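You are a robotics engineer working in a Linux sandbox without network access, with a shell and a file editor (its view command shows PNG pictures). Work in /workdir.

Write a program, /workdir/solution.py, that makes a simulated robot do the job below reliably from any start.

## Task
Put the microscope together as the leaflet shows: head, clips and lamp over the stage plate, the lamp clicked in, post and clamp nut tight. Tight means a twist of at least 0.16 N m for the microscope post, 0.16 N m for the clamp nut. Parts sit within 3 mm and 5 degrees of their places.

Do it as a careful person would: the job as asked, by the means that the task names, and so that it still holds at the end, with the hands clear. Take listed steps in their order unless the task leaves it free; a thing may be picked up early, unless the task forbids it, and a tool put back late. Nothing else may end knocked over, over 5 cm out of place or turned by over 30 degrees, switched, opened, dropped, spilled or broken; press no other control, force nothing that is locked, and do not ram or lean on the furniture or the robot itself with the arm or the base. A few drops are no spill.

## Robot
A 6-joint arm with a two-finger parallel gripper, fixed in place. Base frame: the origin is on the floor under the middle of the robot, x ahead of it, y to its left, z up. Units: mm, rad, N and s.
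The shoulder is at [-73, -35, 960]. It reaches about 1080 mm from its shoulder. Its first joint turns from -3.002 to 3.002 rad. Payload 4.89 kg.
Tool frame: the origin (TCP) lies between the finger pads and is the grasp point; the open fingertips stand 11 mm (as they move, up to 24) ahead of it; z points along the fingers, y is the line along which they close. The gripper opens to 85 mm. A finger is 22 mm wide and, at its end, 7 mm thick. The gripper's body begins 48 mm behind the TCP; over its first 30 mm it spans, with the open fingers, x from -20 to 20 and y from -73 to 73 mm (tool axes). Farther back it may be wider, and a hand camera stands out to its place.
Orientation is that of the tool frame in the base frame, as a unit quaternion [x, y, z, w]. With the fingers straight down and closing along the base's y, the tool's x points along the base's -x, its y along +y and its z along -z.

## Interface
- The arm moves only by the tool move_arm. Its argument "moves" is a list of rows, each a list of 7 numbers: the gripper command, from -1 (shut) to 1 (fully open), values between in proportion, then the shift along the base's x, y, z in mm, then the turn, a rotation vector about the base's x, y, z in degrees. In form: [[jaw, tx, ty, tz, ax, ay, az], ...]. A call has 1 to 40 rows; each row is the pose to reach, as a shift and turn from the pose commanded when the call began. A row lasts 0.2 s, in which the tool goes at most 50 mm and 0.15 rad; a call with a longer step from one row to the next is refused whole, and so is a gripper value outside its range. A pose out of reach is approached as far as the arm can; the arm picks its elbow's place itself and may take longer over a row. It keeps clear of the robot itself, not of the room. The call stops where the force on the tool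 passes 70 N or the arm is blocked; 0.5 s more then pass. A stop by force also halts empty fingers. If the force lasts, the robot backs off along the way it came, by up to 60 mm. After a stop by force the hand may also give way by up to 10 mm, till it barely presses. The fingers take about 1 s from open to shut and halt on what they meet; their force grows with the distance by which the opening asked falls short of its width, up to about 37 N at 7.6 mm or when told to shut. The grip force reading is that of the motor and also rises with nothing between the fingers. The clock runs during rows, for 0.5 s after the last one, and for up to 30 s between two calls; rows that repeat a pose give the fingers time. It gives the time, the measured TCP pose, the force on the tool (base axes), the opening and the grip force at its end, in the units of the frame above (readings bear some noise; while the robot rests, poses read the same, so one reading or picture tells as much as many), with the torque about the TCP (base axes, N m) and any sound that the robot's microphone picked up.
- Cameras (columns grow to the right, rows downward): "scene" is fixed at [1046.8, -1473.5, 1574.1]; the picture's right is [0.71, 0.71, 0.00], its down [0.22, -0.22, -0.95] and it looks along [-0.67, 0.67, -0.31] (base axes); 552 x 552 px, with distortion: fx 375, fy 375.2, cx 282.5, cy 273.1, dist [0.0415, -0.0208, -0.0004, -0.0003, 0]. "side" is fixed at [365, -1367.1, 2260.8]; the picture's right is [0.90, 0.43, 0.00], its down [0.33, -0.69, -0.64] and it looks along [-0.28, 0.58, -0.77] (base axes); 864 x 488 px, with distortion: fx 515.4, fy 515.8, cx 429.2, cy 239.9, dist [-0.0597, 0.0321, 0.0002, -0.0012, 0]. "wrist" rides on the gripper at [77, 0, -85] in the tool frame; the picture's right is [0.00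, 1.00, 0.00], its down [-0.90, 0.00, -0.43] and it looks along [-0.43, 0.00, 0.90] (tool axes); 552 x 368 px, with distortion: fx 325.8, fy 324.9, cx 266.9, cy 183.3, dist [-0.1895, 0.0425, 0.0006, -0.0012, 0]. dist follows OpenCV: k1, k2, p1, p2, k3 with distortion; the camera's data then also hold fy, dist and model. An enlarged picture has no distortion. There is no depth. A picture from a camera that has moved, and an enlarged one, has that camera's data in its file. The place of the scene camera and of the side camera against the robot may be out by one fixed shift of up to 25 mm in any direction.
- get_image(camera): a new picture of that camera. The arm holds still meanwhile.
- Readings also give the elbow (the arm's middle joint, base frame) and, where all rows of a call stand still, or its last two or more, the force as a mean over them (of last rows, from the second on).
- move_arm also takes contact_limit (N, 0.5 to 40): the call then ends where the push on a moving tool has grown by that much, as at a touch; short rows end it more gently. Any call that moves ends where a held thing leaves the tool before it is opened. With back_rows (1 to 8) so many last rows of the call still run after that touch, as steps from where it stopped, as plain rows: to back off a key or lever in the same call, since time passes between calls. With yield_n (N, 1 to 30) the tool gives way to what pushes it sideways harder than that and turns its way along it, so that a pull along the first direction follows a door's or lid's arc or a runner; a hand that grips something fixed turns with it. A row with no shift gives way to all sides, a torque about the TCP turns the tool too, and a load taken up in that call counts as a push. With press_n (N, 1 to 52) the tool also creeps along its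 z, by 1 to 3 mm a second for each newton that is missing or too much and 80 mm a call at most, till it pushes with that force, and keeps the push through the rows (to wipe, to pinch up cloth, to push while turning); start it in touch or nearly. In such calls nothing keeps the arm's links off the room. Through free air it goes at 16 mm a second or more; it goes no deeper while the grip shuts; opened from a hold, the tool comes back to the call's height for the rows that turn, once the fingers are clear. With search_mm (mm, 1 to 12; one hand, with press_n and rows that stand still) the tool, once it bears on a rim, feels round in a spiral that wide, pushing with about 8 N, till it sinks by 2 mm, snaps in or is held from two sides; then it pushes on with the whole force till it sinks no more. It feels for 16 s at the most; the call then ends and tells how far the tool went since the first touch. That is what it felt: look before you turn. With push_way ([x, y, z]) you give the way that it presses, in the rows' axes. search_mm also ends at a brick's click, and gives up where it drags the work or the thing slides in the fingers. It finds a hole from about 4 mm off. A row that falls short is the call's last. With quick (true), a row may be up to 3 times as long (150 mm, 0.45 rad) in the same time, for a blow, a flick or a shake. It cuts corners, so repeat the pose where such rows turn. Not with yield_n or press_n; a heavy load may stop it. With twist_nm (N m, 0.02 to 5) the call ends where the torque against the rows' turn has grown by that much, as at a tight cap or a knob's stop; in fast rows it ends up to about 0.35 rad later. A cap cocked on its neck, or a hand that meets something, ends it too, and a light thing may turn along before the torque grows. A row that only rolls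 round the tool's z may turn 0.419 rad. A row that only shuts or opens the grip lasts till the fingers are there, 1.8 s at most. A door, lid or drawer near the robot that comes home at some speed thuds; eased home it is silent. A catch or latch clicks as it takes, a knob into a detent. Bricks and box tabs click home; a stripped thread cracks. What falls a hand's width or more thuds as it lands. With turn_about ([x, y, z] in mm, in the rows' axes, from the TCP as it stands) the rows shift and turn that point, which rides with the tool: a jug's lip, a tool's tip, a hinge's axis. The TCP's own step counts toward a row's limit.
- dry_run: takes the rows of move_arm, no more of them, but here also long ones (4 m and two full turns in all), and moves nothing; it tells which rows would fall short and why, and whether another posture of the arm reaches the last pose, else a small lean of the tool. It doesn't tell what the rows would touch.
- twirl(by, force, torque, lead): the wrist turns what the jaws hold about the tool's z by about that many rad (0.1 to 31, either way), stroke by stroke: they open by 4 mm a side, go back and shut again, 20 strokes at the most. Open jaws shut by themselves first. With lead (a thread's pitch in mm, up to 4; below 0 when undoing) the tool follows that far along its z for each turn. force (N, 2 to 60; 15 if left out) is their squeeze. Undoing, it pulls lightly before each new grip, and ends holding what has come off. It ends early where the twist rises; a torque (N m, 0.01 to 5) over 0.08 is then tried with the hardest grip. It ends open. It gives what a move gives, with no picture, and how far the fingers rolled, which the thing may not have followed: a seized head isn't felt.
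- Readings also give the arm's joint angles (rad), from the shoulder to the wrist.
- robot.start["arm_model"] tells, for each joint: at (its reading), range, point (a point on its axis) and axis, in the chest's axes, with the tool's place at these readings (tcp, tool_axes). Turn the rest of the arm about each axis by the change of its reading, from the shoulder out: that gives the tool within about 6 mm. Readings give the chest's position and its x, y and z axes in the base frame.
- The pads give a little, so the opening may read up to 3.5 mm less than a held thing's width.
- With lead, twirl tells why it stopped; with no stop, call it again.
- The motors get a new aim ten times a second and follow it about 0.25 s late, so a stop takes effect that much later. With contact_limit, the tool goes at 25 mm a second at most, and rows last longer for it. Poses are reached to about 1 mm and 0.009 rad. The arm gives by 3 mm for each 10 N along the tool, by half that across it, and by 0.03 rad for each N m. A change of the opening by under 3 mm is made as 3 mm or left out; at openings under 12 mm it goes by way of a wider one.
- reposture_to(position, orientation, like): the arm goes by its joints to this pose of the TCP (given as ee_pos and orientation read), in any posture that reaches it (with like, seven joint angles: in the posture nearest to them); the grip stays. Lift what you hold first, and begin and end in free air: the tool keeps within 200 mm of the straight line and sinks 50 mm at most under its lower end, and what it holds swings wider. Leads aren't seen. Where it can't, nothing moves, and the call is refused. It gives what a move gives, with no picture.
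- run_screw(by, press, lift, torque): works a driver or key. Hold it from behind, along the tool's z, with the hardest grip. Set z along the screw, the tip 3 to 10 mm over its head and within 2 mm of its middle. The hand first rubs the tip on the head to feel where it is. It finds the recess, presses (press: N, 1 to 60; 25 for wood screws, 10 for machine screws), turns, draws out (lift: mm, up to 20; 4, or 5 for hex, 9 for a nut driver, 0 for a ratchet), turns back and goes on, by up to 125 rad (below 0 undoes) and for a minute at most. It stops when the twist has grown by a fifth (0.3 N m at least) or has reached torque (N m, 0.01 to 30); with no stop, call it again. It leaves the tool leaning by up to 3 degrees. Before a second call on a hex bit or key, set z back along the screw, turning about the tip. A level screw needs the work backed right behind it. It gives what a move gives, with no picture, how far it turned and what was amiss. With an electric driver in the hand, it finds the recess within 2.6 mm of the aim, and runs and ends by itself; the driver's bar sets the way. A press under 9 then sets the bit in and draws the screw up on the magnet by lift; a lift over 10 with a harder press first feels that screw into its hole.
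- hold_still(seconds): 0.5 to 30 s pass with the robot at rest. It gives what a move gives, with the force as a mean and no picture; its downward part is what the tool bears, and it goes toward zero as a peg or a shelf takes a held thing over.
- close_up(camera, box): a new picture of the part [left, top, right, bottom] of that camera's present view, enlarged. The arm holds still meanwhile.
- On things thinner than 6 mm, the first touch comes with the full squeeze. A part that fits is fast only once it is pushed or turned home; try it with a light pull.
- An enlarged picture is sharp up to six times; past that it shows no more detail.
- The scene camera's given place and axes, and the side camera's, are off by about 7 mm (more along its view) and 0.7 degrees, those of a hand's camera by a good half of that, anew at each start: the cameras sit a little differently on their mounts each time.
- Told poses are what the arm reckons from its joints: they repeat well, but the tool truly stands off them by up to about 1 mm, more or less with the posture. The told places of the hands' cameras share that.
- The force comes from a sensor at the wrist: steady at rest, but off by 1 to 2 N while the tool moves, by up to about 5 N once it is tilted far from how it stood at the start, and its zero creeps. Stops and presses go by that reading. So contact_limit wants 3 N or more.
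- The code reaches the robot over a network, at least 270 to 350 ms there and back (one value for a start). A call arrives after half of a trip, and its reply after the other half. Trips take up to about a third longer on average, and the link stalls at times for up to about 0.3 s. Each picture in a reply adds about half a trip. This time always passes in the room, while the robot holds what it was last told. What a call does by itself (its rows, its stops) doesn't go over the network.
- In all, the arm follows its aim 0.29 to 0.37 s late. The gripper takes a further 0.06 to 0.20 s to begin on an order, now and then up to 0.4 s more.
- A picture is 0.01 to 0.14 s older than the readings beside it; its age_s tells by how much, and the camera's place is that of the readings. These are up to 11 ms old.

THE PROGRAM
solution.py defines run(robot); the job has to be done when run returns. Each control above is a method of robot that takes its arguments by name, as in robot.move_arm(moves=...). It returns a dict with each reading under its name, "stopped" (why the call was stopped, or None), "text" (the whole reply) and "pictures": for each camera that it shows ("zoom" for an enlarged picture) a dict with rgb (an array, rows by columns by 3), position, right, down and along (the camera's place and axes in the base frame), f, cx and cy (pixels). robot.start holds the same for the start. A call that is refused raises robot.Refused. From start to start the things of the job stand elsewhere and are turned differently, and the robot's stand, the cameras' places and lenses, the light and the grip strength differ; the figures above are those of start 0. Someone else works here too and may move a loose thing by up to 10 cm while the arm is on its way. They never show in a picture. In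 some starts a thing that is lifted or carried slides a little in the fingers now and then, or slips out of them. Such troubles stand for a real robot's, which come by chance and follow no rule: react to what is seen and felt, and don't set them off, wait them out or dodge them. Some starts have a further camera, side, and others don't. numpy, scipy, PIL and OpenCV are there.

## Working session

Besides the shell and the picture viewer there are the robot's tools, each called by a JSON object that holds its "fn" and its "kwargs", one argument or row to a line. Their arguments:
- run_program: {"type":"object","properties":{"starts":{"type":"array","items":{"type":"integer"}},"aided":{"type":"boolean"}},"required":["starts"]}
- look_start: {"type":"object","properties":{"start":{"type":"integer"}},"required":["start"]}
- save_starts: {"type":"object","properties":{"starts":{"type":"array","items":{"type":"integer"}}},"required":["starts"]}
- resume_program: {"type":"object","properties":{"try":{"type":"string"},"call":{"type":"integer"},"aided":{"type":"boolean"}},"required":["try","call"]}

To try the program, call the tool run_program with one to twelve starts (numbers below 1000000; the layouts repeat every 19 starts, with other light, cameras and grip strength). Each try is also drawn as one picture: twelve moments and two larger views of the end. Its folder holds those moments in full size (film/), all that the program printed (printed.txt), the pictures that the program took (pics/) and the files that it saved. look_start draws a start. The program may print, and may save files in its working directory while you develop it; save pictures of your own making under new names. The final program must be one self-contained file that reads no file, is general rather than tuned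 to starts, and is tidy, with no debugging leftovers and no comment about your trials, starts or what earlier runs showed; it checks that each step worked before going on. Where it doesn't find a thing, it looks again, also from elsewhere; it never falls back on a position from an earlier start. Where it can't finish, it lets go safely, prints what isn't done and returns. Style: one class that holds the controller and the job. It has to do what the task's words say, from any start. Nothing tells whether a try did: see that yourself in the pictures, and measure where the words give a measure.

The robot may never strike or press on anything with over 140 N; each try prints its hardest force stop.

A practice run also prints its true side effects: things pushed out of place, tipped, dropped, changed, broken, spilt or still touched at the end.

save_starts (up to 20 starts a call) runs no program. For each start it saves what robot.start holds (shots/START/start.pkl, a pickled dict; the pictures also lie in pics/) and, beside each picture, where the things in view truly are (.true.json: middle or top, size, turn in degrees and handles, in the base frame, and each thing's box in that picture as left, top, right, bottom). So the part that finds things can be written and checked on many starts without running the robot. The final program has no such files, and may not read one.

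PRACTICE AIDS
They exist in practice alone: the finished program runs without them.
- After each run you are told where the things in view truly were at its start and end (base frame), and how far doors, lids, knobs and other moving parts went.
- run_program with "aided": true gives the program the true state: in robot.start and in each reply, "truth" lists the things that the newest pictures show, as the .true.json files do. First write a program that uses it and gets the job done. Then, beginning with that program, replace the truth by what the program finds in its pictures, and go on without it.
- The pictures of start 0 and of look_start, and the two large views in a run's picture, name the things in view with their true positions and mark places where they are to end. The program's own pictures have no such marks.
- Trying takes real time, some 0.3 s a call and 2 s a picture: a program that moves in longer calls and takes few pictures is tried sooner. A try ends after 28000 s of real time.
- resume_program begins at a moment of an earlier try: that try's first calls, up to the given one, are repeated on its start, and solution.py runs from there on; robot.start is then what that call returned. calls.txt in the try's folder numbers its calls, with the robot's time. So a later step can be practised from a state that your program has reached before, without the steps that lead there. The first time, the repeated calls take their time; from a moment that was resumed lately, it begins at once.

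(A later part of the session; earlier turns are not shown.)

```bash
cd /workdir/dev; cat ctl_3.py
```

```text
    def cloud(self, name):
        return apply(self.things[name], CLOUDS[kind_of(name)])

    def middle(self, name):
        return apply(self.things[name], MIDDLES[kind_of(name)])

    def shapes_near(self, centre, radius, without=()):
        return [s for name, T in self.things.items() if name not in without and name not in TRAYS
                and np.linalg.norm(self.cloud(name) - centre, axis=1).min() < radius
                for s in placed(SHAPES[kind_of(name)], T)]

    def covered(self, view, names):
        """The pixels of a view that these things take up."""
        height, width = view['image'].shape[:2]
        mask = np.zeros((height, width), bool)
        for name in names:
            u, v = np.round(project(view, self.cloud(name))).astype(int).T
            inside = (u >= 0) & (u < width) & (v >= 0) & (v < height)
            mask[v[inside], u[inside]] = True
        return ndimage.binary_dilation(mask, iterations=int(2 * view['f'] / (view['T'][2, 3] - self.floor)) + 1)

    def classify(self, view, name):
        """Marks how dark, light or just colourless each pixel is; those of other known parts are left open."""
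        image = view['image'] / self.white
        grey = image.mean(axis=2)
        stage = ['plate'] if 'plate' in self.done and name != 'plate' else []
        bare_foot = self.covered(view, ['foot']) & (grey > 0.55) & (image[..., 2] < 0.95 * image[..., 0])
        bare_stage = self.covered(view, stage) & (grey < 0.5)
        plain = np.clip((0.125 - (image[..., 1] - image[..., 0]) / (grey + 0.05)) / 0.06, 0, 1) * ~(bare_foot | bare_stage)
        dark = plain * np.clip((0.66 - grey) / 0.15, 0, 1)
        alike = 0.65 * (bare_foot if name in ('arm', 'head') else bare_stage * (kind_of(name) not in ('clip', 'post')))
        px = view['f'] / (view['T'][2, 3] - self.floor)
        maps = {OTHER: np.maximum(alike, ndimage.grey_closing(plain, int(20 * px))), CHROME: plain, STRAY_DARK: dark,
                DARK: dark + alike * bare_stage, LIGHT: alike * bare_foot + plain * np.clip((grey - 0.32) / 0.12, 0, 1)}
        known = self.covered(view, [other for other in self.things if other in STEPS and other not in [name] + stage])
        known[[0, -1]] = known[:, [0, -1]] = True
        view['classes'] = {colour: np.where(known, np.nan, ndimage.maximum_filter(value, 3)).astype(np.float32)
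                           for colour, value in maps.items()}

    def refine(self, name, T, views, reaches=(3, 2, 1.2, 0.7, 0.4, 0.3)):
        """Fits a part's pose to the views; returns it and how much of its outline was seen, none if it can't lie there."""
        kind = kind_of(name)
        others = self.shapes_near(apply(T, MIDDLES[kind]), 110, [name])
        on_floor = abs(T[2, 2]) > 0.9998 and T[2, 3] < self.floor + 14
        tilt = 10 if kind in ('clip', 'lamp') else 0.2 if on_floor else 5
        T, support = fit(SHAPES[kind], T, views, others, reaches, (5, 5, 4, tilt, tilt, 10), pivot=MIDDLES[kind])[:2]
        x, y, z = apply(inv(self.things['foot']) @ T, CLOUDS[kind]).T
        sunk = np.mean((z < -27) | (z < -7) & (np.abs(x) < 57) & (np.abs(y) < 82))
        return T, support * (sunk < 0.1)

    def areas_at(self, views, centre, size):
        """The levels on which a part near centre may lie: the bench or a tray, and the foot."""
        foot = self.things['foot']
        levels = [self.floor + 3]
        if np.all(np.abs(apply(inv(foot), centre)[:2]) < np.array([60, 85]) + size / 2):
            levels.append(self.floor + 22)
        return [(views, pose([*centre[:2], z], foot[:3, :3]), (size, size)) for z in levels]

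    def recognise(self, name, areas, rests):
        """Searches areas (views, pose, size) for a part in these rests; returns its likeliest pose and a score."""
        kind = kind_of(name)
        guesses = []
        for views, area, size in areas:
            for view in views:
                self.classify(view, name)
            guesses += [(*guess, views) for guess in sweep(views, SHAPES[kind], rests, area, size)
                        if apply(inv(self.things['foot']), guess[1][:3, 3])[1] < LEAFLET_DISTANCE - 10]
        best, tried, rough = (None, 0.0), [], rests is not RESTS[kind]
        for colours, T, views in sorted(guesses, key=lambda guess: -guess[0]):
            if len(tried) == (40 if rough else 12) or colours < best[1]:
                break
            if not any(np.all(np.less(apart(kind, T, U), (6, 12 if rough else 25))) for U in tried):
                tried.append(T)
                if rough:
                    T = self.refine(name, T, views, (7, 5, 4))[0]
                T, edges = self.refine(name, T, views)
                if colours * edges > best[1]:
                    best = (T, colours * edges)
        return best

    # ---------------------------------------------------------------- keeping track of the parts

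    def goal(self, name):
        base, place, _ = STEPS[name]
        return self.things[base] @ place

    def engaged(self, name):
        """Whether a part is on or in its seat, though perhaps not yet home."""
        base, _, depth = STEPS[name]
        if base not in self.things:
            return False
        T = inv(self.goal(name)) @ self.things[name]
        return np.hypot(*T[:2, 3]) < 5 and -4 < T[2, 3] < depth + 4 and T[2, 2] > 0.96

    def loose(self):
        return [name for name in self.things if name in STEPS and name not in self.done and not self.engaged(name)]

    def seated(self, name):
        """Whether a part is down in its seat, whichever way it points."""
        T = inv(self.goal(name)) @ self.things[name]
        leeway = 1 + 0.2 * self.corrections[name]
        aside, slope = (1.8, 2.8) if name == 'plate' and not self.done[1:] else (5, 9)
        errors = np.hypot(*T[:2, 3]) / aside, abs(T[2, 3]) / 2.3, tilt_of(T) / slope
        return self.engaged(name) and max(errors) < leeway

    def askew(self, name):
        """The turn in degrees about the upright that would make a part point the right way."""
        return np.degrees(turn_between(self.things[name], self.goal(name))[2])

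    def sits(self, name):
        """Whether a part is seated, fastened if it has to be, and points the right way."""
        if name in FASTENED or kind_of(name) in ROUND:
            return self.seated(name) and (name in self.fastened or name not in FASTENED)
        limit = 2 if name != 'arm' else 1.4 if 'head' in self.done else 0.9
        return self.seated(name) and abs(self.askew(name)) < limit * (1 + 0.3 * self.corrections[name])

    def measure(self, name):
        """Fits a part's pose to new pictures from close by; False if it is not where it was taken to be."""
        kind, start, engaged = kind_of(name), self.things[name], self.engaged(name)
        views = self.views[name] = self.look(self.cloud(name), 2, 220, [name])
        best = self.refine(name, start, views)

        def consider(T, *reaches):
            nonlocal best
            if T is not None:
                T, support = self.refine(name, T, views, *reaches)
                best = (T, support) if support > best[1] + 0.02 else best

        if engaged:
            goal = self.goal(name)
            consider(pose(goal[:3, 3], swing(start[:3, 2], goal[:3, 2]) @ start[:3, :3]), (1.2, 0.7, 0.4, 0.3))
        for turn in sorted(range(-180, 180, 3), key=abs)[1:] if engaged and kind not in ROUND else ():
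            if best[1] > (0.75 if abs(turn) < 10 else 0.6 if abs(turn) < 30 else 0.5):
                break
            consider(start @ pose(R=rot(Z, turn)))
        if best[1] < (0.5 if engaged else 0.8):
            consider(self.recognise(name, self.areas_at(views, self.middle(name), 48), RESTS[kind])[0])
        if best[1] < (0.7 if self.failed_grips and not engaged else 0.52):
            views += self.look(apply(pose(self.middle(name)), [[-50, -50, -10], [50, 50, 20]]), 3, 260, [name])
            best = self.refine(name, best[0], views)
            for rests in (RESTS[kind], any_rests(kind)):
                consider(self.recognise(name, self.areas_at(views[2:], self.middle(name), 64), rests)[0])
        self.note('measure', name, best[1], best[0])
        if best[1] > 0.48:
            self.things[name] = best[0]
        return best[1] > 0.48

    def locate(self, name):
        """Finds a part's exact pose; if it is gone, searches from its last place outward."""
        if name in self.things:
            if self.measure(name):
                return
            self.last_seen[name] = self.middle(name)
            del self.things[name]
        foot = self.things['foot']
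        near = self.last_seen.get(name, foot[:3, 3])
        base, _, depth = STEPS[name]
        if name != 'plate' and base in self.done + ['foot'] and (
                np.linalg.norm(near - self.goal(name)[:3, 3]) < RADII[kind_of(name)] + depth + 30):
            self.things[name] = self.goal(name)
            if self.measure(name):
                return
            del self.things[name]
        tiles = apply(foot, list(itertools.product((0, -230, 230, -460, 460), (40, -110), [0])))
        for centre in [near] + sorted(tiles, key=lambda tile: np.linalg.norm(tile - near)):
            area = pose([*centre[:2], self.floor], foot[:3, :3])
            try:
                views = self.look(apply(area, [[-120, -110, 0], [120, 110, 40]]), 3, 420)
            except Trouble:
                continue
            T, score = self.recognise(name, self.areas_at(views, centre, 280), RESTS[kind_of(name)])
            self.note('search', name, score, T)
            if score > 0.13:
                self.things[name] = T
                if self.measure(name):
                    return
                del self.things[name]
        raise Trouble('it cannot be found', weight=3)

    def review(self, name):
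        """Looks whether the loose parts round this one are still in their places, and finds those that aren't."""
        near = [other for other in self.loose()
                if other != name and np.linalg.norm(self.middle(other) - self.middle(name)) < 200]
        if near:
            views = self.look(np.vstack([self.cloud(other) for other in near]), 1, 380, near)
            for other in near:
                T, support = self.refine(other, self.things[other], views, (2, 1.2, 0.7))
                if support < 0.4 or apart(kind_of(other), T, self.things[other])[0] > 6:
                    self.note('review', other, support, T)
                    self.locate(other)

    def inspect(self):
        """Looks over the assembly from several sides; a part that seems out of place counts as not done."""
        assembly = self.done + ['foot']
        views = self.look(np.vstack([self.cloud(name) for name in assembly]), 4, 280, assembly)
        self.check_foot(views)
        for name in [name for name in self.done if name not in self.doubtful]:
            T, support = self.refine(name, self.things[name], views)
            self.note('inspect', name, support, T)
            before, self.things[name] = self.things[name], T
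            if support < 0.5 or not self.sits(name):
                self.done.remove(name)
            self.things[name] = before

    def shift(self, base, T):
        """Takes T as the pose of base, and lets the parts fitted to it go along."""
        change = T @ inv(self.things[base])
        self.things[base] = T
        for name in self.done:
            if STEPS[name][0] == base:
                self.shift(name, change @ self.things[name])

    def base_stands(self, base):
        """Looks past the held part whether what it goes onto is still in its place."""
        view = self.picture(self.middle(base), RADII[base] + 10)
        view['hand'] += placed(SHAPES[kind_of(self.held)], self.tool @ self.grasp)
        others = self.shapes_near(self.things[base][:3, 3], 150, [base, self.held])
        T, support = max((fit(SHAPES[base], self.things[base], [view], others, (*wide, 2.5, 1.6, 1, 0.6, 0.4, 0.3),
                              (3, 3, 0.05, 0.02, 0.02, 2))[:2] for wide in ((), (7, 5, 4))), key=lambda found: found[1])
        self.note('base', base, support, T)
        if support > 0.6 and apart(base, T, self.things[base])[0] > 2.5:
            self.shift(base, T)
        return support > 0.35

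    def check_foot(self, views=None):
        """Looks whether the foot still stands in its place, and finds it again if it does not."""
        others = self.shapes_near(self.middle('foot'), 150, ['foot'])
        views = views or self.look(self.cloud('foot'), 2, 380, self.done + ['foot'])
        self.jolted = False
        guesses = [self.things['foot']] + [T for T in map(self.foot_in, views) if T is not None]
        for guess in guesses:
            guess = pose([*guess[:2, 3], self.floor + 22], guess[:3, :3])
            T, support = fit(SHAPES['foot'], guess, views, others, (8, 5, 3, 2, 1, 0.5), (9, 9, 0.05, 0.01, 0.01, 5))[:2]
            self.note('foot', 'foot', support, T)
            if support > 0.6:
                if np.any(np.greater(apart('foot', T, self.things['foot']), (1.0, 0.6))):
                    self.shift('foot', T)
                return
```

```bash
cd /workdir/dev; cat ctl_4.py
```

```text
    # ---------------------------------------------------------------- keeping clear

    def obstacles(self, *without):
        return np.vstack([self.cloud(name) for name in self.things if name not in without and name != self.held])

    def ground(self, T):
        """The height of what lies under T: a tray's floor or the bench."""
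        over = any(np.all(np.abs((inv(self.things[name]) @ T)[:2, 3]) < [155, 120]) for name in TRAYS if name in self.things)
        return self.floor + 4 * over

    def elbow_room(self, T, boxes):
        """The least of the reach to spare, the wrist's gap to bench and parts, and the gap to the leaflet."""
        _, joints, spare = self.posture(T)
        corners = apply(T, corners_of(boxes))
        x, y, z = apply(inv(self.things['foot']), np.vstack([corners, joints])).T
        radius = np.r_[np.zeros(len(corners)), [WRIST_RADIUS] * len(joints)]
        leaflet = np.max([0.9 * (LEAFLET_DISTANCE + 0.5 * z - y), z - 270, np.abs(x) - 330], axis=0) - radius
        gaps = [joints[:, 2].min() - self.floor - 25]
        if gaps[0] < 320:
            gaps += [np.linalg.norm(joints - apply(P, MIDDLES[kind_of(name)]), axis=1).min() - RADII[kind_of(name)]
                     for name, P in self.things.items() if name in STEPS and name != self.held]
        return min(spare + 10, leaflet.min(), min(gaps) - WRIST_RADIUS)

    def clearance(self, T, cloud):
        """The gap in mm between the hand at T, with what it holds, and everything else."""
        bodies = [(T, hand_boxes(self.width))]
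        if self.held:
            load = CLOUDS[kind_of(self.held)]
            bodies.append((T @ self.grasp, np.array([[load.min(axis=0), load.max(axis=0)]])))
        least = min(30, self.elbow_room(*bodies[0]))
        for P, boxes in bodies:
            p = apply(inv(P), cloud)
            p = p[p[:, 2] < boxes[:, 1, 2].max() + 30]
            p = p[np.all((p > boxes[:, 0].min(axis=0) - 30) & (p < boxes[:, 1].max(axis=0) + 30), axis=1)]
            gaps = np.linalg.norm(np.clip(p, boxes[:, :1], boxes[:, 1:]) - p, axis=2)
            least = min(gaps.min(initial=least), apply(P, corners_of(boxes))[:, 2].min() - self.floor - 4)
        return least

    def backed(self, T):
        """T drawn back along the fingers till the hand is in the clear."""
        cloud = self.obstacles()[::2]
        ways = [T @ pose(-back * Z) for back in range(30, 111, 10)]
        return max(ways, key=lambda U: min(12, self.clearance(U, cloud)))

    def raised(self, T, height):
        """T brought up to this height, and in toward the shoulder as far as the reach asks."""
        T = pose([*T[:2, 3], max(height, T[2, 3])], T[:3, :3])
        inward = unit((self.shoulder - T[:3, 3]) * [1, 1, 0])
        for _ in range(30):
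            if self.posture(T)[2] > 3:
                break
            T = pose(5 * inward) @ T
        return T

    def travel(self, goal):
        """Goes to goal, up and over whatever stands in the way."""
        cloud = self.obstacles()[::3]
        best = (-np.inf, None)
        for rise in (None, 0, 25, 50, 80, 110, 150, 200, 260, 330):
            stops = [self.tool, goal]
            if rise is not None:
                stops[1:1] = [self.raised(T, max(self.tool[2, 3], goal[2, 3]) + rise) for T in stops]
            middle = stops[len(stops) // 2 - 1:][:2]
            gap = min(self.clearance(T, cloud) for T in middle[:1] + self.between(*middle, 20))
            if gap > best[0]:
                best = (gap, stops)
            if gap >= 12:
                break
        gap, stops = best
        if gap < 3:
            raise Trouble('there is no free way for the hand')
        step = 30 if self.held else 45
        if not self.follow([T for a, b in zip(stops, stops[1:]) for T in self.between(a, b, step) + [b]], settle=1):
            raise Trouble('the arm was stopped on its way')

    def look(self, points, count=2, distance=230, without=()):
        """Views of these points from count well spread places that the hand can take."""
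        centre = (points.min(axis=0) + points.max(axis=0)) / 2
        radius = np.linalg.norm(points - centre, axis=1).max() + 8
        bearing = np.degrees(np.arctan2(*(centre - self.shoulder)[1::-1]))
        cloud, blockers = self.obstacles()[::3], self.shapes_near(centre, 160, without)
        points = points[::1 + len(points) // 150]
        places = []
        for turn, slant, farther in itertools.product(range(-120, 121, 30), (8, 24, 38, 52), (0, 70)):
            T = self.viewpoint(centre, distance + farther, bearing + turn, slant)
            if self.clearance(T, cloud) > 14:
                eye = apply(T, CAMERA_MOUNT[:3, 3])
                seen = np.mean(cast(blockers, eye, points)[0] > 0.99)
                places.append((T, unit(eye - centre), seen - abs(slant - 24) / 150 - abs(turn) / 900 - farther / 300))
        if not places:
            raise Trouble('there is no place to look from')
        chosen = []
        for _ in range(count):
            chosen.append(max(places, key=lambda place: place[2] + min(
                [0.8] + [np.arccos(min(1, place[1] @ other[1])) + 0.1 * np.linalg.norm(turn_between(place[0], other[0]))
                         for other in chosen])))
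        way = sorted((place[0] for place in chosen), key=lambda T: self.posture(T)[0][3])
        roll = self.posture(self.tool)[0][3]
        if abs(self.posture(way[-1])[0][3] - roll) < abs(self.posture(way[0])[0][3] - roll):
            way.reverse()
        views = []
        for T in way:
            self.travel(T)
            views.append(self.picture(centre, radius))
        return views

    # ---------------------------------------------------------------- choosing a grip

    @staticmethod
    def grips(kind, T, makeshifts):
        """Ways to grip a part: the tool's pose in its frame with the fingertips on its axis, and the strip gripped."""
        found = []
        for i, (frame, low, high, width, turns) in enumerate(GRIPS[kind] + MAKESHIFTS[kind] * makeshifts):
            makeshift = i >= len(GRIPS[kind])
            up = (T @ frame)[2, :3]
            if LEVEL in turns:
                turns = turns[:-1] + [np.degrees(np.arctan2(up[1], up[0])) + way for way in (0, 180) if abs(up[2]) < 0.7]
            heights = np.linspace(low - 5, high + 5, 5) if makeshift else low + np.arange(0.15, 1.1, 0.3) * (high - low)
            for turn, lean, height in itertools.product(turns, np.arange(-180, 180, 7.5), heights):
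                G = frame @ pose(height * Z, rot(Z, turn) @ rot(Y, lean) @ DOWN) @ pose(-tip(width) * Z)
                strip = apply(inv(G) @ frame, np.outer(np.arange(low, high, 0.5), Z))
                strip = strip[np.abs(strip[:, 0]) < 10, 2] - tip(width)
                depth = min(strip.max() + 8 * abs(np.sin(np.radians(lean))), strip.min() + 32)
                if abs(lean) > 5 or height == heights[0]:
                    grip = dict(G=G, width=width, lean=lean, strip=strip, depth=depth, firm=width > 8 and not makeshift)
                    found.append(dict(grip, least=grip_cost(grip, depth)))
        return found

    def room(self, T, width, play, cloud):
        """How far the hand at T can go on along its z, opened by play a side and as far from all beside it."""
        boxes = hand_boxes(width)
        low, high = boxes[:, 0, :2] - play * 0.7, boxes[:, 1, :2] + play * 0.7
        low[:3, 1], high[4:7, 1] = width / 2 + 0.5, -width / 2 - 0.5
        high[:4, 1] += play
        low[4:8, 1] -= play
        low[8:], high[8:], boxes[8:, 1, 2] = boxes[8:, 0, :2] - 8, boxes[8:, 1, :2] + 8, boxes[8:, 1, 2] + 6
        x, y, z = apply(inv(T), cloud).T
        near = (np.abs(y) < high[:, 1].max()) & (z < np.where(np.abs(x) < 25, 65, -25))
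        x, y, z = x[near], y[near], z[near]
        inside = (x > low[:, :1]) & (x < high[:, :1]) & (y > low[:, 1:]) & (y < high[:, 1:])
        ahead = np.where(inside, z - boxes[:, 1, 2:], 40).min(initial=40)
        lowest = apply(T, corners_of(hand_boxes(width + 2 * play)) + (tip(width) - tip(width + 2 * play)) * Z)[:, 2].min()
        return min(ahead, (lowest - self.ground(T)) / -T[2, 2]) - 1.3 / -T[2, 2]

    def station(self, name, T, grips, aim='floor'):
        """A place where a part may be taken or put: its poses there, what is near, and how each grip would lean."""
        kind = kind_of(name)
        cloud = self.obstacles(name)
        away = np.linalg.norm(cloud[:, :2] - T[:2, 3], axis=1)
        cloud = cloud[(away < 160 + 2 * (cloud[:, 2] - self.floor)) & ((away < 65) | (np.arange(len(cloud)) % 3 == 0))]
        poses = np.array(spins(kind, T))
        tools = np.einsum('sij,gjk->gsik', poses[:, :3, :3], np.array([grip['G'][:3, :3] for grip in grips]))
        up = tools[..., 2, :]
        lean = (np.arccos(np.clip(-up[..., 2], -1, 1)) / 0.8) ** 2 + (up[..., 1] / 0.3) ** 2
        lean[(up[..., 2] > -0.4) | (np.abs(up[..., 1]) > 0.45)] = np.inf
        for tool in self.failed_grips:
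            if np.linalg.norm(tool[:3, 3] - T[:3, 3]) < 2 * RADII[kind] + 20:
                lean += 1.5 * (np.einsum('gsik,ik->gs', tools, tool[:3, :3]) > 2.8)
        if aim == 'goal':
            lean += np.array([[np.inf if not grip['firm'] or kind in SCREWED and grip['lean']
                               else (grip['lean'] / (40 if kind == 'lamp' else 20)) ** 2] for grip in grips])
        shifts = [0 * Z, 30 * Z] + [-36 * T[:3, 2] - 6 * Z] * (aim == 'flip')
        return dict(name=name, aim=aim, poses=poses, shifts=shifts, cloud=np.vstack([cloud, cloud[::3] - 15 * Z]),
                    lean=lean, known={}, reached=False)

    @staticmethod
    def blocks_sight(cloud, tool, target):
        """Whether a point of the cloud stands in the camera's line of sight to target."""
        way = unit(apply(tool, CAMERA_MOUNT[:3, 3]) - target)
        offsets = cloud[cloud[:, 2] > target[2] + 15] - target
        return np.any(np.sum(offsets ** 2, axis=1) - (offsets @ way) ** 2 < 50)

    def option(self, station, grips, i):
        """The best way to have the part in grip i at a station: cost, depth, play and the part's pose."""
        if i not in station['known']:
            grip, kind, ways = grips[i], kind_of(station['name']), []
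            for P, lean in zip(station['poses'], station['lean'][i]):
                if lean < np.inf:
                    tool = P @ grip['G']
                    spare = min(self.elbow_room(pose(shift) @ tool, hand_boxes(60)) for shift in station['shifts'])
                    if spare > 12:
                        blind = self.blocks_sight(station['cloud'], tool, apply(P, MIDDLES[kind]))
                        ways.append((lean + 6 / spare + 0.1 * self.posture(tool)[0][3] ** 2 + 1.5 * blind, P))
            best = (np.inf, (np.inf, 0, 0, None))
            for (cost, P), (play, risk) in itertools.product(sorted(ways, key=lambda way: way[0]), ((6, 0), (3.5, 1), (2, 3))):
                if cost + risk + grip['least'] < best[0] - 0.1:
                    near = np.vstack([station['cloud'], apply(P, CLOUDS[kind][::2])])
                    depth = min(self.room(P @ grip['G'], grip['width'], play, near), grip['depth'])
                    if cost + risk + grip_cost(grip, depth) < best[0]:
                        best = (cost + risk + grip_cost(grip, depth), (cost + risk, depth, play, P))
            station['known'][i] = best[1]
        return station['known'][i]

    def link(self, a, b, grips, limit):
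        """The best move of a part from station a to b in one grip, if there is one that costs less than limit."""
        bounds = a['lean'].min(axis=1) + b['lean'].min(axis=1) + [grip['least'] for grip in grips]
        best = None
        for i in np.argsort(bounds):
            if bounds[i] >= limit - 0.3:
                break
            take = self.option(a, grips, i)
            if take[0] + b['lean'][i].min() + grip_cost(grips[i], take[1]) < limit:
                put = self.option(b, grips, i)
                depth = min(take[1], put[1])
                cost = take[0] + put[0] + grip_cost(grips[i], depth)
                if cost < limit:
                    limit = cost
                    best = dict(grips[i], name=b['name'], aim=b['aim'], cost=cost, G=grips[i]['G'] @ pose(depth * Z),
                                depth=depth, take=take[3], take_play=take[2], put=put[3], put_play=put[2])
        return best

    def lay_bys(self, name, rests, shun=None):
        """Poses in which a part may be set down, in these rests, at the freest spot of each tray."""
        kind, cloud = kind_of(name), self.obstacles(name)[::2]
        poses = []
        for tray_pose in (self.things[tray_name] for tray_name in TRAYS if tray_name in self.things):
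            spots = apply(tray_pose, list(itertools.product(range(-100, 101, 10), range(-60, 61, 10), [0])))
            gaps = np.linalg.norm(spots[:, None, :2] - cloud[:, :2], axis=2)
            free = (gaps - 0.4 * (cloud[:, 2] - self.floor)).min(axis=1)
            far = np.maximum(0, np.linalg.norm((spots - self.shoulder)[:, :2], axis=1) - 720)
            if shun is not None:
                free[np.linalg.norm((spots - shun)[:, :2], axis=1) < 125] = -np.inf
            best = spots[np.argmax(free - far / 5)]
            for rest in rests if free.max() > -np.inf else ():
                alike = kind in ROUND and abs(rest[2, 2]) > 0.99
                poses += [pose(best, rot(Z, yaw)) @ rest for yaw in range(0, 360, 360 if alike else 30)]
        plan = KDTree(cloud[:, :2])
        return [P for P in poses if plan.query(apply(P, CLOUDS[kind][::3])[:, :2])[0].min() > 6]

    def ends(self, name, goal):
        """Where the way of a part ends for now: at goal or, for one that lies badly, where it is turned over."""
        kind, tilt = kind_of(name), tilt_of(self.things[name])
        if kind == 'clip' and tilt > 125:
            return [(P, 'flip') for P in self.lay_bys(name, [pose(-28 * Y) @ resting(kind, rot(X, FLIP_ANGLE), 6)])]
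        if kind in TOPPLES and tilt > TOPPLES[kind][0]:
            return [(P, 'floor') for P in self.lay_bys(name, TOPPLES[kind][1])]
        return [(goal, 'goal')]

    def stopovers(self, name):
        """Where a part may be set down on its way, no less upright than it is."""
        rests = [rest for rest in floor_rests(kind_of(name)) if rest[2, 2] > self.things[name][2, 2] - 0.2]
        places = [(P, 'floor') for P in self.lay_bys(name, rests)]
        if name == 'lamp' and 'optics-tray' in self.things:
            places += [(self.things['optics-tray'] @ pose(LAMP_HOLDER, rot(Z, yaw)), 'holder') for yaw in range(0, 360, 30)]
        return places

    def route(self, name, goal, limit):
        """The first move of the shortest way for a part toward goal, in moves that each cost less than limit."""
        grips = self.grips(kind_of(name), self.things[name], limit > EASY)
        ends = [self.station(name, P, grips, aim) for P, aim in self.ends(name, goal)]
        reached = [(0.0, self.station(name, self.things[name], grips), None)]
        best, total = None, np.inf
        for count in range(4):
            if count == 1:
                unreached = [self.station(name, P, grips, aim) for P, aim in self.stopovers(name)]
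            if count:
                before, reached = sorted(reached, key=lambda way: way[0]), []
                for (cost, a, first), b in itertools.product(before, unreached):
                    move = not b['reached'] and self.link(a, b, grips, min(limit, total - 2))
                    if move:
                        b['reached'] = True
                        reached.append((cost + move['cost'] + 2 * (b['aim'] == 'holder'), b, first or move))
            for (cost, a, first), end in itertools.product(reached, ends):
                move = self.link(a, end, grips, min(limit, total - cost - 0.2))
                if move:
                    best, total = first or move, cost + move['cost']
            if total < (np.inf if count else 7):
                break
        return best

    def aside(self, name, shun, limit):
        """A move that sets a part down, as it lies, well away from the point shun, if there is one."""
        kind, T = kind_of(name), self.things[name]
        grips = self.grips(kind, T, limit > EASY)
        start, best = self.station(name, T, grips), None
        rests = [rest for rest in floor_rests(kind) if abs(rest[2, 2] - T[2, 2]) < 0.2]
        for P in self.lay_bys(name, rests + [resting(kind, T[:3, :3], 2)] * (limit > EASY), shun):
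            best = self.link(start, self.station(name, P, grips), grips, best['cost'] - 0.2 if best else limit + 1.5) or best
        return best

    def plan(self, name, goal):
        """The next move to make for a part; where it is hemmed in, that of a loose neighbour."""
        move = self.route(name, goal, EASY)
        if move:
            return move
        here = self.cloud(name)[::4]
        gaps = {other: np.linalg.norm(self.cloud(other)[::4, None] - here, axis=2).min()
                for other in self.loose() if other != name}
        neighbours = sorted((other for other in gaps if gaps[other] < 60), key=gaps.get)
        for others in [[other] for other in neighbours] + [neighbours] * (len(neighbours) > 1):
            hidden = {other: self.things.pop(other) for other in others}
            helps = self.route(name, goal, EASY)
            self.things.update(hidden)
            for other in others if helps else ():
                self.locate(other)
                move = self.aside(other, here.mean(axis=0), EASY)
                if move:
                    return move
        move = self.route(name, goal, HARD) or self.aside(name, here.mean(axis=0), HARD)
        if not move:
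            raise Trouble('there is no way to grip it', weight=2)
        return move
```

```bash
cd /workdir/dev; cat ctl_5.py; cat dbg.py r0.py; cat sm.sh ed.py
```

```text
    # ---------------------------------------------------------------- handling

    def portrait(self, kind, T):
        return self.picture(apply(T, MIDDLES[kind]), RADII[kind] + 8)

    def in_hand(self, enough):
        """The held part's pose in the tool as a picture shows it, and how much of its outline was seen."""
        kind = kind_of(self.held)
        view = self.portrait(kind, self.tool @ self.grasp)
        pads = pose((tip(self.width) - 6) * Z)
        sag = -self.tool[2, :3] * [1, 0, 1]
        others = self.shapes_near(self.tool[:3, 3], 130, [self.held])
        best = (self.grasp, -1.0)
        for slide, turn in itertools.product((0, 4, 8, 13, -4, 19), (0, 10, -10, 22, -22, 40, -40)):
            guess = self.tool @ pose(slide * sag) @ pads @ pose(R=rot(Y, turn)) @ inv(pads) @ self.grasp
            T, support = fit(SHAPES[kind], guess, [view], others, slack=(3, 0.3, 3, 0.7, 7, 2), axes=self.tool[:3, :3],
                             pivot=apply(inv(self.grasp), pads[:3, 3]), wobble=0.01)[:2]
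            if support > best[1] + 0.03:
                best = (inv(self.tool) @ T, support)
            if best[1] > enough:
                break
        return best

    def check_grasp(self):
        """Looks whether the held part has slid in the fingers, and allows for that."""
        before, support_before = self.seen_grasp
        now, support = self.in_hand(support_before - 0.12)
        distance, angle = apart(kind_of(self.held), now, before)
        self.note('grasp', self.held, support, now, before)
        if support < 0.3:
            raise Trouble('it does not lie in the fingers as it should')
        if distance > 1.2 or angle > 2.5:
            self.grasp, self.seen_grasp = now @ inv(before) @ self.grasp, (now, support)

    def pick(self, move):
        """Grips a part, after a last look at it from just before the fingers."""
        name, kind = move['name'], kind_of(move['name'])
        self.set_jaws(move['width'] + 2 * move['take_play'])
        start = self.backed(move['take'] @ move['G'])
        self.travel(start)
        view = self.portrait(kind, move['take'])
        T, support = self.refine(name, move['take'], [view], (1.5, 1, 0.6, 0.4))
        self.note('before', name, support, T)
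        blockers = self.shapes_near(self.middle(name), 110, [name])
        in_sight = np.mean(cast(blockers, view['T'][:3, 3], self.cloud(name)[::10])[0] > 0.99) > 0.6
        if in_sight and (support < 0.4 or apart(kind, T, move['take'])[0] > 4.5):
            raise Trouble('it has been moved')
        T = self.refine(name, move['take'], self.views[name] + [view], (1, 0.6, 0.4, 0.3))[0]
        grip = pose(apply(T, MIDDLES[kind]) - apply(move['take'], MIDDLES[kind])) @ move['take'] @ move['G']
        self.move(grip, step=10, contact_limit=6)
        self.note('down', name, 0, self.tool, grip)
        if np.linalg.norm(self.tool[:3, 3] - grip[:3, 3]) > 2.5:
            self.move(start, step=10)
            raise Trouble('the fingers met something on their way to it')
        self.set_jaws(0)
        if not -4 < self.width - move['width'] < (2 if move['aim'] == 'goal' else 5):
            self.release(move['width'] + 2 * move['take_play'])
            raise Trouble('the fingers did not close on it as they should')
        self.held, self.held_width, self.free_force = name, self.width, self.force
        self.grasp = pose(-Y * (inv(self.tool) @ grip)[1, 3]) @ inv(self.tool) @ T
        self.seen_grasp = self.in_hand(0.55)
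        self.note('shut', name, self.seen_grasp[1], self.seen_grasp[0], self.grasp)
        if self.seen_grasp[1] < 0.5 or np.any(np.greater(apart(kind, self.seen_grasp[0], self.grasp), (2.5, 4))):
            self.seen_grasp = (self.grasp, 0.7)

    def lift(self, axis, height):
        if not self.move(pose(height * axis) @ self.tool, step=6, contact_limit=20):
            raise Trouble('it does not come free')

    def release(self, width):
        """Takes the load off what is held, opens to this width and backs away."""
        if self.held:
            self.move(pose(0.2 * (self.force - self.free_force)) @ self.tool, settle=1)
            self.shift(self.held, self.tool @ self.grasp)
            self.held = None
        self.set_jaws(width)
        self.move(self.backed(self.tool), step=12)

    def left(self, place, axis):
        """How far the held part still is above this place."""
        return ((self.tool @ self.grasp)[:3, 3] - place[:3, 3]) @ axis

    def lower(self, place, axis, depth, short=0.0, base=None):
        """Brings the held part over place and down along axis till it is no more than short above it."""
        if base:
            in_base = inv(self.things[base]) @ place
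        self.travel(pose((depth + 20) * axis) @ place @ inv(self.grasp))
        for search in (3, 5, 7):
            self.check_grasp()
            if base:
                if not self.base_stands(base):
                    raise Trouble(f'the {base} has been moved')
                place = self.things[base] @ in_base
            self.free_force = self.force
            end = place @ inv(self.grasp)
            way = self.between(self.tool, pose((depth + 14) * axis) @ end, 5)
            self.follow(way + self.between(way[-1], pose(-(1 if base else 4) * axis) @ end, 5), contact_limit=5)
            self.note('touch', self.held, self.left(place, axis), self.tool @ self.grasp, place)
            if depth and self.left(place, axis) > short + (1.8 if short else 3):
                self.jolted = True
                self.press(axis, 8, search_mm=search)
                self.note('felt', self.held, self.left(place, axis), self.tool @ self.grasp, place)
            if self.left(place, axis) < short + (3 if depth else 6):
                return
            self.lift(axis, depth + 20 - self.left(place, axis))
        raise Trouble('it does not go into its place')

    def straighten(self, name):
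        """Turns the held part in its seat till it points the right way; the head takes the arm round with it."""
        self.things[name] = self.tool @ self.grasp
        turn = about(self.things[name][:3, 3], self.askew(name))
        if name == 'head' and abs(self.askew('arm')) > 1:
            turn = about(self.things['arm'][:3, 3], self.askew('arm') + np.copysign(HEAD_PLAY, self.askew('arm'))) @ turn
        self.move(turn @ self.tool, step=1, turn=0.015)
        self.note('turned', self.held, 0, self.tool @ self.grasp, self.goal(name))

    def click_in(self):
        for force in (26, 36):
            if 'lamp' not in self.fastened:
                self.press(Z, force)
                self.note('pressed', 'lamp', self.left(self.goal('lamp'), Z), self.tool @ self.grasp, self.goal('lamp'))

    def tighten(self, aim, width):
        """Turns what is between the jaws on in small steps, with the hardest grip; returns the highest twist felt."""
        zero, twist = self.reply['wrist_torque'][2], 0.0
        self.set_jaws(0)
        for count in range(26):
            self.move(self.tool @ pose(R=rot(Z, 2.7)), turn=0.03, settle=1)
            twist = max(twist, self.reply['wrist_torque'][2] - zero)
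            self.note('twist', self.held, self.reply['wrist_torque'][2] - zero, None)
            if twist > aim or count > 7 and twist < SNUG:
                break
        self.set_jaws(width)
        return twist

    def screw_in(self, name, width):
        """Spins a part that stands on its thread down with a light grip, and then tightens it."""
        T = self.things[name] = self.tool @ self.grasp
        self.held = None
        centred = pose([*T[:2, 3], self.tool[2, 3]], swing(self.tool[:3, 2], -Z) @ self.tool[:3, :3])
        if np.linalg.norm((centred - self.tool)[:3, 3]) > 2 or self.tool[2, 2] > -np.cos(np.radians(2)):
            self.set_jaws(width)
            self.move(centred, step=3)
        squeeze, snug = 12, SNUG
        for _ in range(9):
            self.command(self.robot.twirl, by=31, force=squeeze, torque=snug, lead=PITCH)
            self.jaw = self.width / 42.5 - 1
            self.note('twirl', name, self.left(self.goal(name), Z), self.tool, centred)
            if 'torque asked' in self.reply['text']:
                self.move(pose(self.tool[:3, 3], centred[:3, :3]))
                if self.tighten(TIGHT[name], width) > ENOUGH:
                    self.fastened.add(name)
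                    break
                squeeze, snug = squeeze + 4, snug + 0.025
        self.things[name] = pose([*T[:2, 3], self.goal(name)[2, 3]], self.goal(name)[:3, :3])

    def flip(self, start):
        """Rights a clip that hangs leaf down in the fingers by drawing the leaf's tip over the tray."""
        self.travel(pose(12 * Z) @ start @ inv(self.grasp))
        self.check_grasp()
        knob = 6 * Z
        flat = start[:3, :3] @ rot(X, -FLIP_ANGLE)
        first = start @ inv(self.grasp)
        upright = turn_between(pose(), pose(R=swing(first[:3, 2], -Z)))
        stops = [first]
        for angle in np.linspace(FLIP_ANGLE, 16, 18):
            height = -((CLOUDS['clip'] - knob) @ rot(X, angle).T)[:, 2].min()
            drawn = 56 * (np.cos(np.radians(angle)) - np.cos(np.radians(FLIP_ANGLE)))
            centre = np.r_[(apply(start, knob) + drawn * flat[:, 1])[:2], self.floor + 3.5 + height]
            R = rotvec(upright * np.clip((48 - angle) / 28, 0, 1)) @ first[:3, :3]
            stops.append(pose(centre, R) @ pose(-apply(self.grasp, knob)))
        self.free_force = self.force
        self.follow([T for a, b in zip([self.tool] + stops, stops) for T in self.between(a, b, 5, 0.07)], contact_limit=18)
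        self.note('flipped', self.held, 0, self.tool, stops[-1])
        self.grasp = inv(self.tool) @ pose(centre, flat @ rot(X, 16)) @ pose(-knob)

    # ---------------------------------------------------------------- the job

    def carry(self, move, engaged):
        """Lifts the part just gripped and brings it to where the move puts it."""
        name, aim = move['name'], move['aim']
        base, _, depth = STEPS[name]
        self.lift(self.goal(name)[:3, 2] if engaged else Z, depth + 10 if engaged else 18)
        if aim == 'goal':
            place = pose(-PLATE_DROP * Z * (name == 'plate')) @ move['put']
            self.lower(place, place[:3, 2], depth, SHORT.get(name, 0), base)
        elif aim == 'flip':
            self.flip(move['put'])
        else:
            self.lower(move['put'], Z, depth * (aim == 'holder'))

    def advance(self, wanted):
        """Makes the next move toward fitting a part; returns the name of the part that was handled."""
        if wanted == 'arm' and 'head' in self.done:
            wanted = 'head'
            self.locate(wanted)
        move = self.plan(wanted, pose(PLATE_DROP * Z * (wanted == 'plate')) @ self.goal(wanted))
        name = move['name']
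        engaged = self.engaged(name)
        in_seat = move['aim'] == 'goal' and (engaged if name in FASTENED else self.seated(name))
        width = move['width'] + 2 * move['put_play']
        self.note('plan', move)
        try:
            self.pick(move)
            if not in_seat:
                self.carry(move, engaged)
            elif name not in SCREWED:
                self.straighten(name)
        except Trouble:
            self.failed_grips.append(move['take'] @ move['G'])
            self.put_back(move, in_seat)
            raise
        if name == 'lamp' and in_seat:
            self.click_in()
        elif name in SCREWED and move['aim'] == 'goal':
            self.screw_in(name, width)
        self.release(width)
        return name

    def put_back(self, move, in_seat):
        """Sets what is still held down where it was taken from, or failing that below the hand."""
        if self.held and not in_seat:
            try:
                self.travel(pose(35 * Z) @ move['take'] @ inv(self.grasp))
            except Trouble:
                if not self.held:
                    return
            self.free_force = self.force
            self.move(pose(-Z * (self.tool[2, 3] - self.floor)) @ self.tool, step=5, contact_limit=5)
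        if self.held:
            self.release(move['width'] + 2 * move['take_play'])

    def install(self, name):
        """Works on one step of the leaflet till pictures show it done; returns the counts of moves and mishaps."""
        moves = mishaps = 0
        self.failed_grips = []
        reviewed = name not in self.things or self.engaged(name)
        while moves < 10 and mishaps < 8:
            try:
                if not reviewed:
                    reviewed = True
                    self.review(name)
                if self.jolted:
                    self.check_foot()
                self.locate(name)
                if self.sits(name):
                    self.done.append(name)
                    return moves, mishaps
                if self.engaged(name) and (name in self.fastened or name not in FASTENED):
                    self.corrections[name] = min(3, self.corrections[name] + 1)
                if STEPS[name][0] != 'foot':
                    self.measure(STEPS[name][0])
                handled = self.advance(name)
                moves += 1
                if handled != name:
                    self.locate(handled)
            except Trouble as trouble:
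                print(f'{name}: {trouble}')
                self.jolted = True
                mishaps += trouble.weight
        raise Trouble(f'the {name} could not be fitted')

    def find_work(self):
        for _ in range(3):
            foot = self.search_foot()
            if foot is not None:
                self.things['foot'] = foot
                if self.calibrate():
                    self.survey()
                    return
                self.camera_error = pose()
        raise Trouble('the microscope foot cannot be found')

    def assemble(self):
        """Takes the leaflet's steps in their order, and goes back to any that an inspection calls into doubt."""
        fitted = set()
        for _ in range(4 * len(STEPS)):
            name = next((name for name in STEPS if name not in self.done), None)
            if name is None:
                return
            self.note('step', name)
            try:
                moves, mishaps = self.install(name)
            except Trouble:
                if not (name in fitted and name in self.things and self.engaged(name)):
                    raise
                self.doubtful.append(name)
                self.done.append(name)
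                continue
            fitted.add(name)
            if moves and name in ('nut', 'head') and 'arm' in self.done:
                self.done.remove('arm')
            if mishaps or moves and (name == 'nut' or 'head' in self.done and name != 'eyepiece 1'):
                self.inspect()
        raise Trouble('the parts do not stay in their places')

    def run(self):
        try:
            if not self.things:
                self.find_work()
            self.assemble()
        except Trouble as trouble:
            print(f'Stopped: {trouble}.')
        with contextlib.suppress(Trouble):
            self.move(self.raised(self.tool, self.floor + 350))
        undone = [name for name in STEPS if name not in self.done or name in self.doubtful]
        print(f'Not done: {", ".join(undone)}.' if undone else 'The microscope is assembled.')


import pickle, os, glob, time
np.set_printoptions(suppress=True, precision=1, linewidth=220)
_STD = ('time_s','ee_pos','orientation','contact_force','wrist_torque','gripper_width','grasp_force','joint angles','elbow','chest position','chest axes',"joints allow a turn about the tool's z of", 'truth', 'mean force')
_LOG = open('log.txt', 'w', buffering=1); _print = print
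def print(*a):
    _print(*a, file=_LOG)
    if str(a[0]).startswith(('Not done', 'The micro', 'Stopped')): _print(*a)
class Count:
    def __init__(s, r): s.r = r; s.n = 0; s.start = r.start; s.Refused = r.Refused
    def __getattr__(s, k):
        f = getattr(s.r, k)
        def g(**kw):
            s.n += 1
            try: return f(**kw)
            except s.Refused as e:
                print(f'[{s.n}] REFUSED', k, e); raise
        return g
def rel(A, B):
    D = inv(A) @ B
    return f'{D[:3,3]} {np.degrees(turn_between(pose(), D))}'
class Dbg(MicroscopeJob):
    tag = ''
    def __init__(s, robot, state=None):
        robot = Count(robot)
        if state is None: super().__init__(robot)
        else:
            d = pickle.load(open(state, 'rb')); s.robot = robot; robot.n = d.pop('n'); reply = d.pop('reply')
            s.corrections = dict.fromkeys(STEPS, 0); s.failed_grips, s.doubtful, s.jolted = [], [], False; s.__dict__.update(d); s.views = {}; MicroscopeJob.take(s, reply)
    def save(s, t):
        d = {k: v for k, v in s.__dict__.items() if k not in ('robot', 'views')}; d['n'] = s.robot.n; d['reply'] = {k: v for k, v in s.reply.items() if k != 'pictures'}
        pickle.dump(d, open(f's{s.robot.n:03d}.pkl', 'wb')); print(f'== [{s.robot.n}] t={s.reply["time_s"]:.0f} {t}')
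    def make_view(s, shot):
        v = super().make_view(shot)
        pickle.dump(dict(pic=shot, p=s.tool[:3,3], R=s.tool[:3,:3], q=None, w=s.width, err=s.camera_error, things=dict(s.things), held=s.held, grasp=s.grasp, white=s.white, done=list(s.done), floor=s.floor), open(f'v{s.robot.n:03d}{s.tag}.pkl','wb'))
        return v
    def take(s, reply):
        super().take(reply)
        ex = [x for x in reply['text'].split('\n') if x.split(':')[0] not in _STD and 'changed by as much as was asked' not in x]
        if ex and getattr(s.robot, 'n', 0): print(f'   [{s.robot.n}] w={s.width} F={s.force}', ' | '.join(ex)[:300])
    def note(s, what, name, *a):
        n = s.robot.n
        if what == 'step': s.tag = '_' + name.replace(' ', ''); return s.save(name)
        if what == 'plan':
            g = name; lean = [np.degrees(np.arccos(min(1, -(P @ g['G'])[2,2]))) for P in (g['take'], g['put'])]
            return print(f'[{n}] plan', g['name'], g['aim'], 'cost %.1f lean (%.0f %.0f) w %.0f held %.1f play %s %s' % (g['cost'], *lean, g['width'], .5*np.sum(g['strip'] < g['depth']-.7), g['take_play'], g['put_play']))
        v, T = a[:2]
        if T is None: return print(f'[{n}]', what, name, v)
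        if len(a) > 2:
            ref = a[2]
            if what in ('grasp', 'shut'):
                m = MIDDLES[kind_of(name)]; txt = f'{apply(T, m) - apply(ref, m)} {np.degrees(turn_between(ref, T))} w={s.width}'
            else: txt = rel(ref, T) + f' F={s.force}'
        else:
            txt = (rel(s.things[name], T) if name in s.things else '') + f' at {apply(T, MIDDLES[kind_of(name)])} tilt {np.degrees(np.arccos(min(1, T[2,2]))):.0f}'
            if what == 'inspect' or what == 'measure' and s.engaged(name): txt = 'GOAL ' + rel(s.goal(name), T)
        print(f'[{n}] {what} {name} {v:.2f}', txt)


def run(robot):
    Dbg(robot).run()
# sm.sh run-prefix : troubles and notable lines
for d in /workdir/runs/$1*; do echo "#### $(basename $d)"; grep -v "^   \[\|\] \(before\|base\|down\|shut\|grasp\|measure\|touch\|twist\|turned\|felt\|twirl\|inspect\|survey\|pressed\|foot\|flipped\) \|^== \|plan [a-z 0-9]* goal" $d/log.txt | cut -c1-120 | head -${2:-25}; grep "left the tool\|thud\|crack\|blocked\|force" $d/log.txt | cut -c1-160 | head -5;  grep "^== " $d/log.txt | awk '{printf "%s%s%s ", $4,$5,$2} END {print ""}'; done
def sub(f,*pairs):
    s=open(f).read()
    for a,b in pairs:
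        assert s.count(a)==1,(f,a,s.count(a))
        s=s.replace(a,b)
    open(f,'w').write(s)
```

```bash
cd /workdir; ls runs | tail -30; ls runs/041* | head -30; cat dev/a41.py | head -50
```

```text
035_start76
035_start77
035_start80
035_start85
035_start91
036_start80
041_start107
041_start112
041_start114
041_start116
041_start122
041_start125
041_start136
041_start137
041_start138
041_start151
041_start158
041_start77
042_start125
042_start57
042_start59
042_start63
042_start65
042_start67
043_start125
043_start57
043_start59
043_start63
043_start65
043_start67
runs/041_start107:
calls.txt
film
film.png
log.txt
pics
printed.txt
s030.pkl
s054.pkl
s078.pkl
s102.pkl
s158.pkl
s202.pkl
s226.pkl
s250.pkl
s287.pkl
s305.pkl
s341.pkl
s345.pkl
s373.pkl
solution.py
v002.pkl
v004.pkl
v006.pkl
v008.pkl
v010.pkl
v012.pkl
v014.pkl
v016.pkl
v018.pkl
from t import *
import re
j=job()
HOLE=[lathe([(4.2,0.7),(0,0.7)],DARK,rims=[0])]
def num(f): return int(re.search(r'/v(\d+)',f)[1])
for d in sorted(glob.glob('/workdir/runs/041*'))+sorted(glob.glob('/workdir/runs/04[23]_start[56][357]')):
    F=sorted(glob.glob(d+'/v*.pkl'),key=num); out=[]
    for l in open(d+'/log.txt'):
        m=re.match(r'\[(\d+)\] measure nut (\S+) .* at \[(.*)\] tilt (\d+)',l)
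        if m and (int(m[4])<5 or int(m[4])>170):
            fs=[f for f in F if num(f)<=int(m[1])][-2:]; vs=[ld(j,f,True) for f in fs]
            T=pose(np.array(m[3].split(),float)-MIDDLES['nut'])
            U=T@pose(16.5*Z,rot(X,180)) if int(m[4])<5 else pose(np.array(m[3].split(),float)+MIDDLES['nut'],rot(X,180))
            out.append('%s:%.2f'%(m[4],fit(HOLE,U,vs,reaches=(1.2,.6),slack=(1,1,1,.1,.1,.1))[1]))
    print(d[-12:],*out[:9],end=' | ')
```

```bash
cd /workdir; grep -h "\(measure\|inspect\) lamp .*GOAL" runs/041*/log.txt | cut -c1-120 | head -70
```

```text
[143] measure lamp 0.83 GOAL [0.3 0.5 1.4] [ 0.2  0.2 -0.5]
[158] measure lamp 0.83 GOAL [-0.   0.1  0.3] [ 0.1  0.4 -0.3]
[287] inspect lamp 0.79 GOAL [ 0.6 -0.2  0. ] [-0.5 -1.5  2.1]
[341] inspect lamp 0.73 GOAL [-0.8 -0.3 -0.2] [-0.6  1.  -2.3]
[407] inspect lamp 0.80 GOAL [ 0.2 -1.5 -0.8] [-3.4 -1.1  1.4]
[155] measure lamp 0.82 GOAL [0.1 0.  1.4] [ 0.1  0.2 -1.5]
[170] measure lamp 0.83 GOAL [-0.1  0.   0.1] [0.1 0.1 0.2]
[315] inspect lamp 0.77 GOAL [-0.2 -0.4  0.3] [-1.   0.3 -0. ]
[355] inspect lamp 0.80 GOAL [-0.6 -0.  -0.7] [-0.5  0.  -1.9]
[421] inspect lamp 0.90 GOAL [-1.2 -0.1 -1.7] [-0.4  2.2 -1.9]
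[153] measure lamp 0.83 GOAL [-0.3 -0.1  1.9] [ 0.2  0.2 -1.2]
[168] measure lamp 0.85 GOAL [-0.2  0.2  0.8] [ 0.2  0.2 -0.6]
[328] inspect lamp 0.79 GOAL [-0.5 -0.1  0.3] [-0.2  0.8 -1.8]
[382] inspect lamp 0.83 GOAL [-0.5 -0.1 -0.1] [-0.6 -0.1 -0.9]
[446] inspect lamp 0.87 GOAL [-0.5 -0.3 -0.2] [-1.2  0.5  0.2]
[126] measure lamp 0.80 GOAL [-0.4  0.2  0.8] [-0.1  0.1 -1. ]
[141] measure lamp 0.78 GOAL [-0.2  0.2 -0.1] [-0.1  0.1 -0.3]
[268] inspect lamp 0.74 GOAL [-0.8 -1.2 -1.2] [-1.9  0.1 -1.8]
[308] inspect lamp 0.78 GOAL [-0.8 -1.  -1.4] [-1.4  0.2 -4.7]
[374] inspect lamp 0.80 GOAL [ 0.9 -4.5 -2.3] [-8.6 -1.9  2. ]
[154] measure lamp 0.80 GOAL [-0.4  0.3  1.4] [0.  0.2 0. ]
[169] measure lamp 0.80 GOAL [-0.2  0.   0.2] [-0.1  0.1  0.1]
[264] inspect lamp 0.77 GOAL [-0.2 -0.4  0.5] [-0.8 -0.2  0.4]
[326] inspect lamp 0.71 GOAL [-0.1 -0.7 -0.9] [-1.4 -0.2 -1.4]
[380] inspect lamp 0.69 GOAL [-0.9 -0.2 -1.8] [-0.8  1.  -4.4]
[450] inspect lamp 0.80 GOAL [ 0.  -1.  -0.4] [-2.4 -0.9  1.4]
[160] measure lamp 0.76 GOAL [-0.1 -0.   0.9] [-0.   0.2 -0. ]
[175] measure lamp 0.77 GOAL [-0.1 -0.1 -0.7] [-0.   0.1  0.1]
[322] inspect lamp 0.66 GOAL [-0.6 -0.6 -0.9] [-2.1  0.2 -1.5]
[380] inspect lamp 0.63 GOAL [ 0.6 -0.  -0.6] [-0.5 -2.1 -0.5]
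[468] inspect lamp 0.81 GOAL [ 1.7 -2.5 -2.1] [-5.7 -3.   2.5]
[529] inspect lamp 0.76 GOAL [ 1.3 -3.1 -2.5] [-6.3 -2.6  2.7]
[533] measure lamp 0.64 GOAL [-0.2 -0.1  0.3] [-0.3 -0.1  0.2]
[193] measure lamp 0.83 GOAL [-0.3  0.1  1.6] [ 2.   0.  -8.8]
[208] measure lamp 0.84 GOAL [-0.1  0.1  0.2] [ 0.1  0.2 -0. ]
[216] inspect lamp 0.79 GOAL [-0.3 -0.2  0.5] [-0.4 -0.1  0.5]
[339] inspect lamp 0.79 GOAL [-0.3 -0.6 -0. ] [-1.1 -0.1 -0.8]
[393] inspect lamp 0.78 GOAL [-0.8 -0.4 -1. ] [-1.1  0.2 -3.7]
[459] inspect lamp 0.81 GOAL [ 0.7 -1.7 -0.8] [-3.7 -1.9  1.5]
[149] measure lamp 0.79 GOAL [0.  0.3 1.1] [2.8 0.  1.4]
[164] measure lamp 0.79 GOAL [-0.2  0.4 -0.2] [0.  0.1 0.3]
[325] inspect lamp 0.71 GOAL [-0.8 -0.2  1.2] [-0.  -0.2  2.1]
[364] inspect lamp 0.62 GOAL [-0.6 -0.8 -0. ] [-1.4  0.9 -2.7]
[418] inspect lamp 0.77 GOAL [-0.5 -0.6 -1. ] [-1.5 -0.4 -0.9]
[484] inspect lamp 0.77 GOAL [-0.2 -1.8 -1.9] [-4.1 -0.3  2.8]
[148] measure lamp 0.77 GOAL [-0.2 -0.1  1.1] [ 0.   0.1 -1. ]
[163] measure lamp 0.80 GOAL [-0.   0.1 -0.1] [ 0.1  0.2 -0. ]
[306] inspect lamp 0.69 GOAL [-0.5 -0.3  0.4] [-0.8  1.1 -0.5]
[360] inspect lamp 0.72 GOAL [-0.6 -0.4 -0.6] [-0.5  0.6 -2.5]
[457] inspect lamp 0.86 GOAL [ 0.3 -1.9 -1.3] [-3.7 -1.5  2.9]
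[154] measure lamp 0.76 GOAL [ 0.1 -0.1  1.1] [-0.1 -0.  -3.4]
[169] measure lamp 0.75 GOAL [-0.   0.2 -0.3] [ 0.   0.2 -0. ]
[295] inspect lamp 0.56 GOAL [-0.8 -0.8 -0.7] [-1.7  0.7  1. ]
[349] inspect lamp 0.76 GOAL [-0.6 -0.4  0.4] [-0.4  0.9 -1.9]
[415] inspect lamp 0.72 GOAL [-0.5 -0.6  1.1] [ 0.5  1.8 -0.5]
[173] measure lamp 0.85 GOAL [-0.3  0.   1.9] [ 0.1  0.3 -0. ]
[188] measure lamp 0.81 GOAL [-0.4 -0.   0.6] [ 0.1  0.4 -0.1]
[334] inspect lamp 0.81 GOAL [0.1 0.3 0.9] [-0.2  0.  -0. ]
[388] inspect lamp 0.82 GOAL [-0.1  0.1  0.4] [ 0.1  1.  -2.3]
[454] inspect lamp 0.90 GOAL [-0.2 -0.1  0.2] [-0.5  1.1 -1.3]
```

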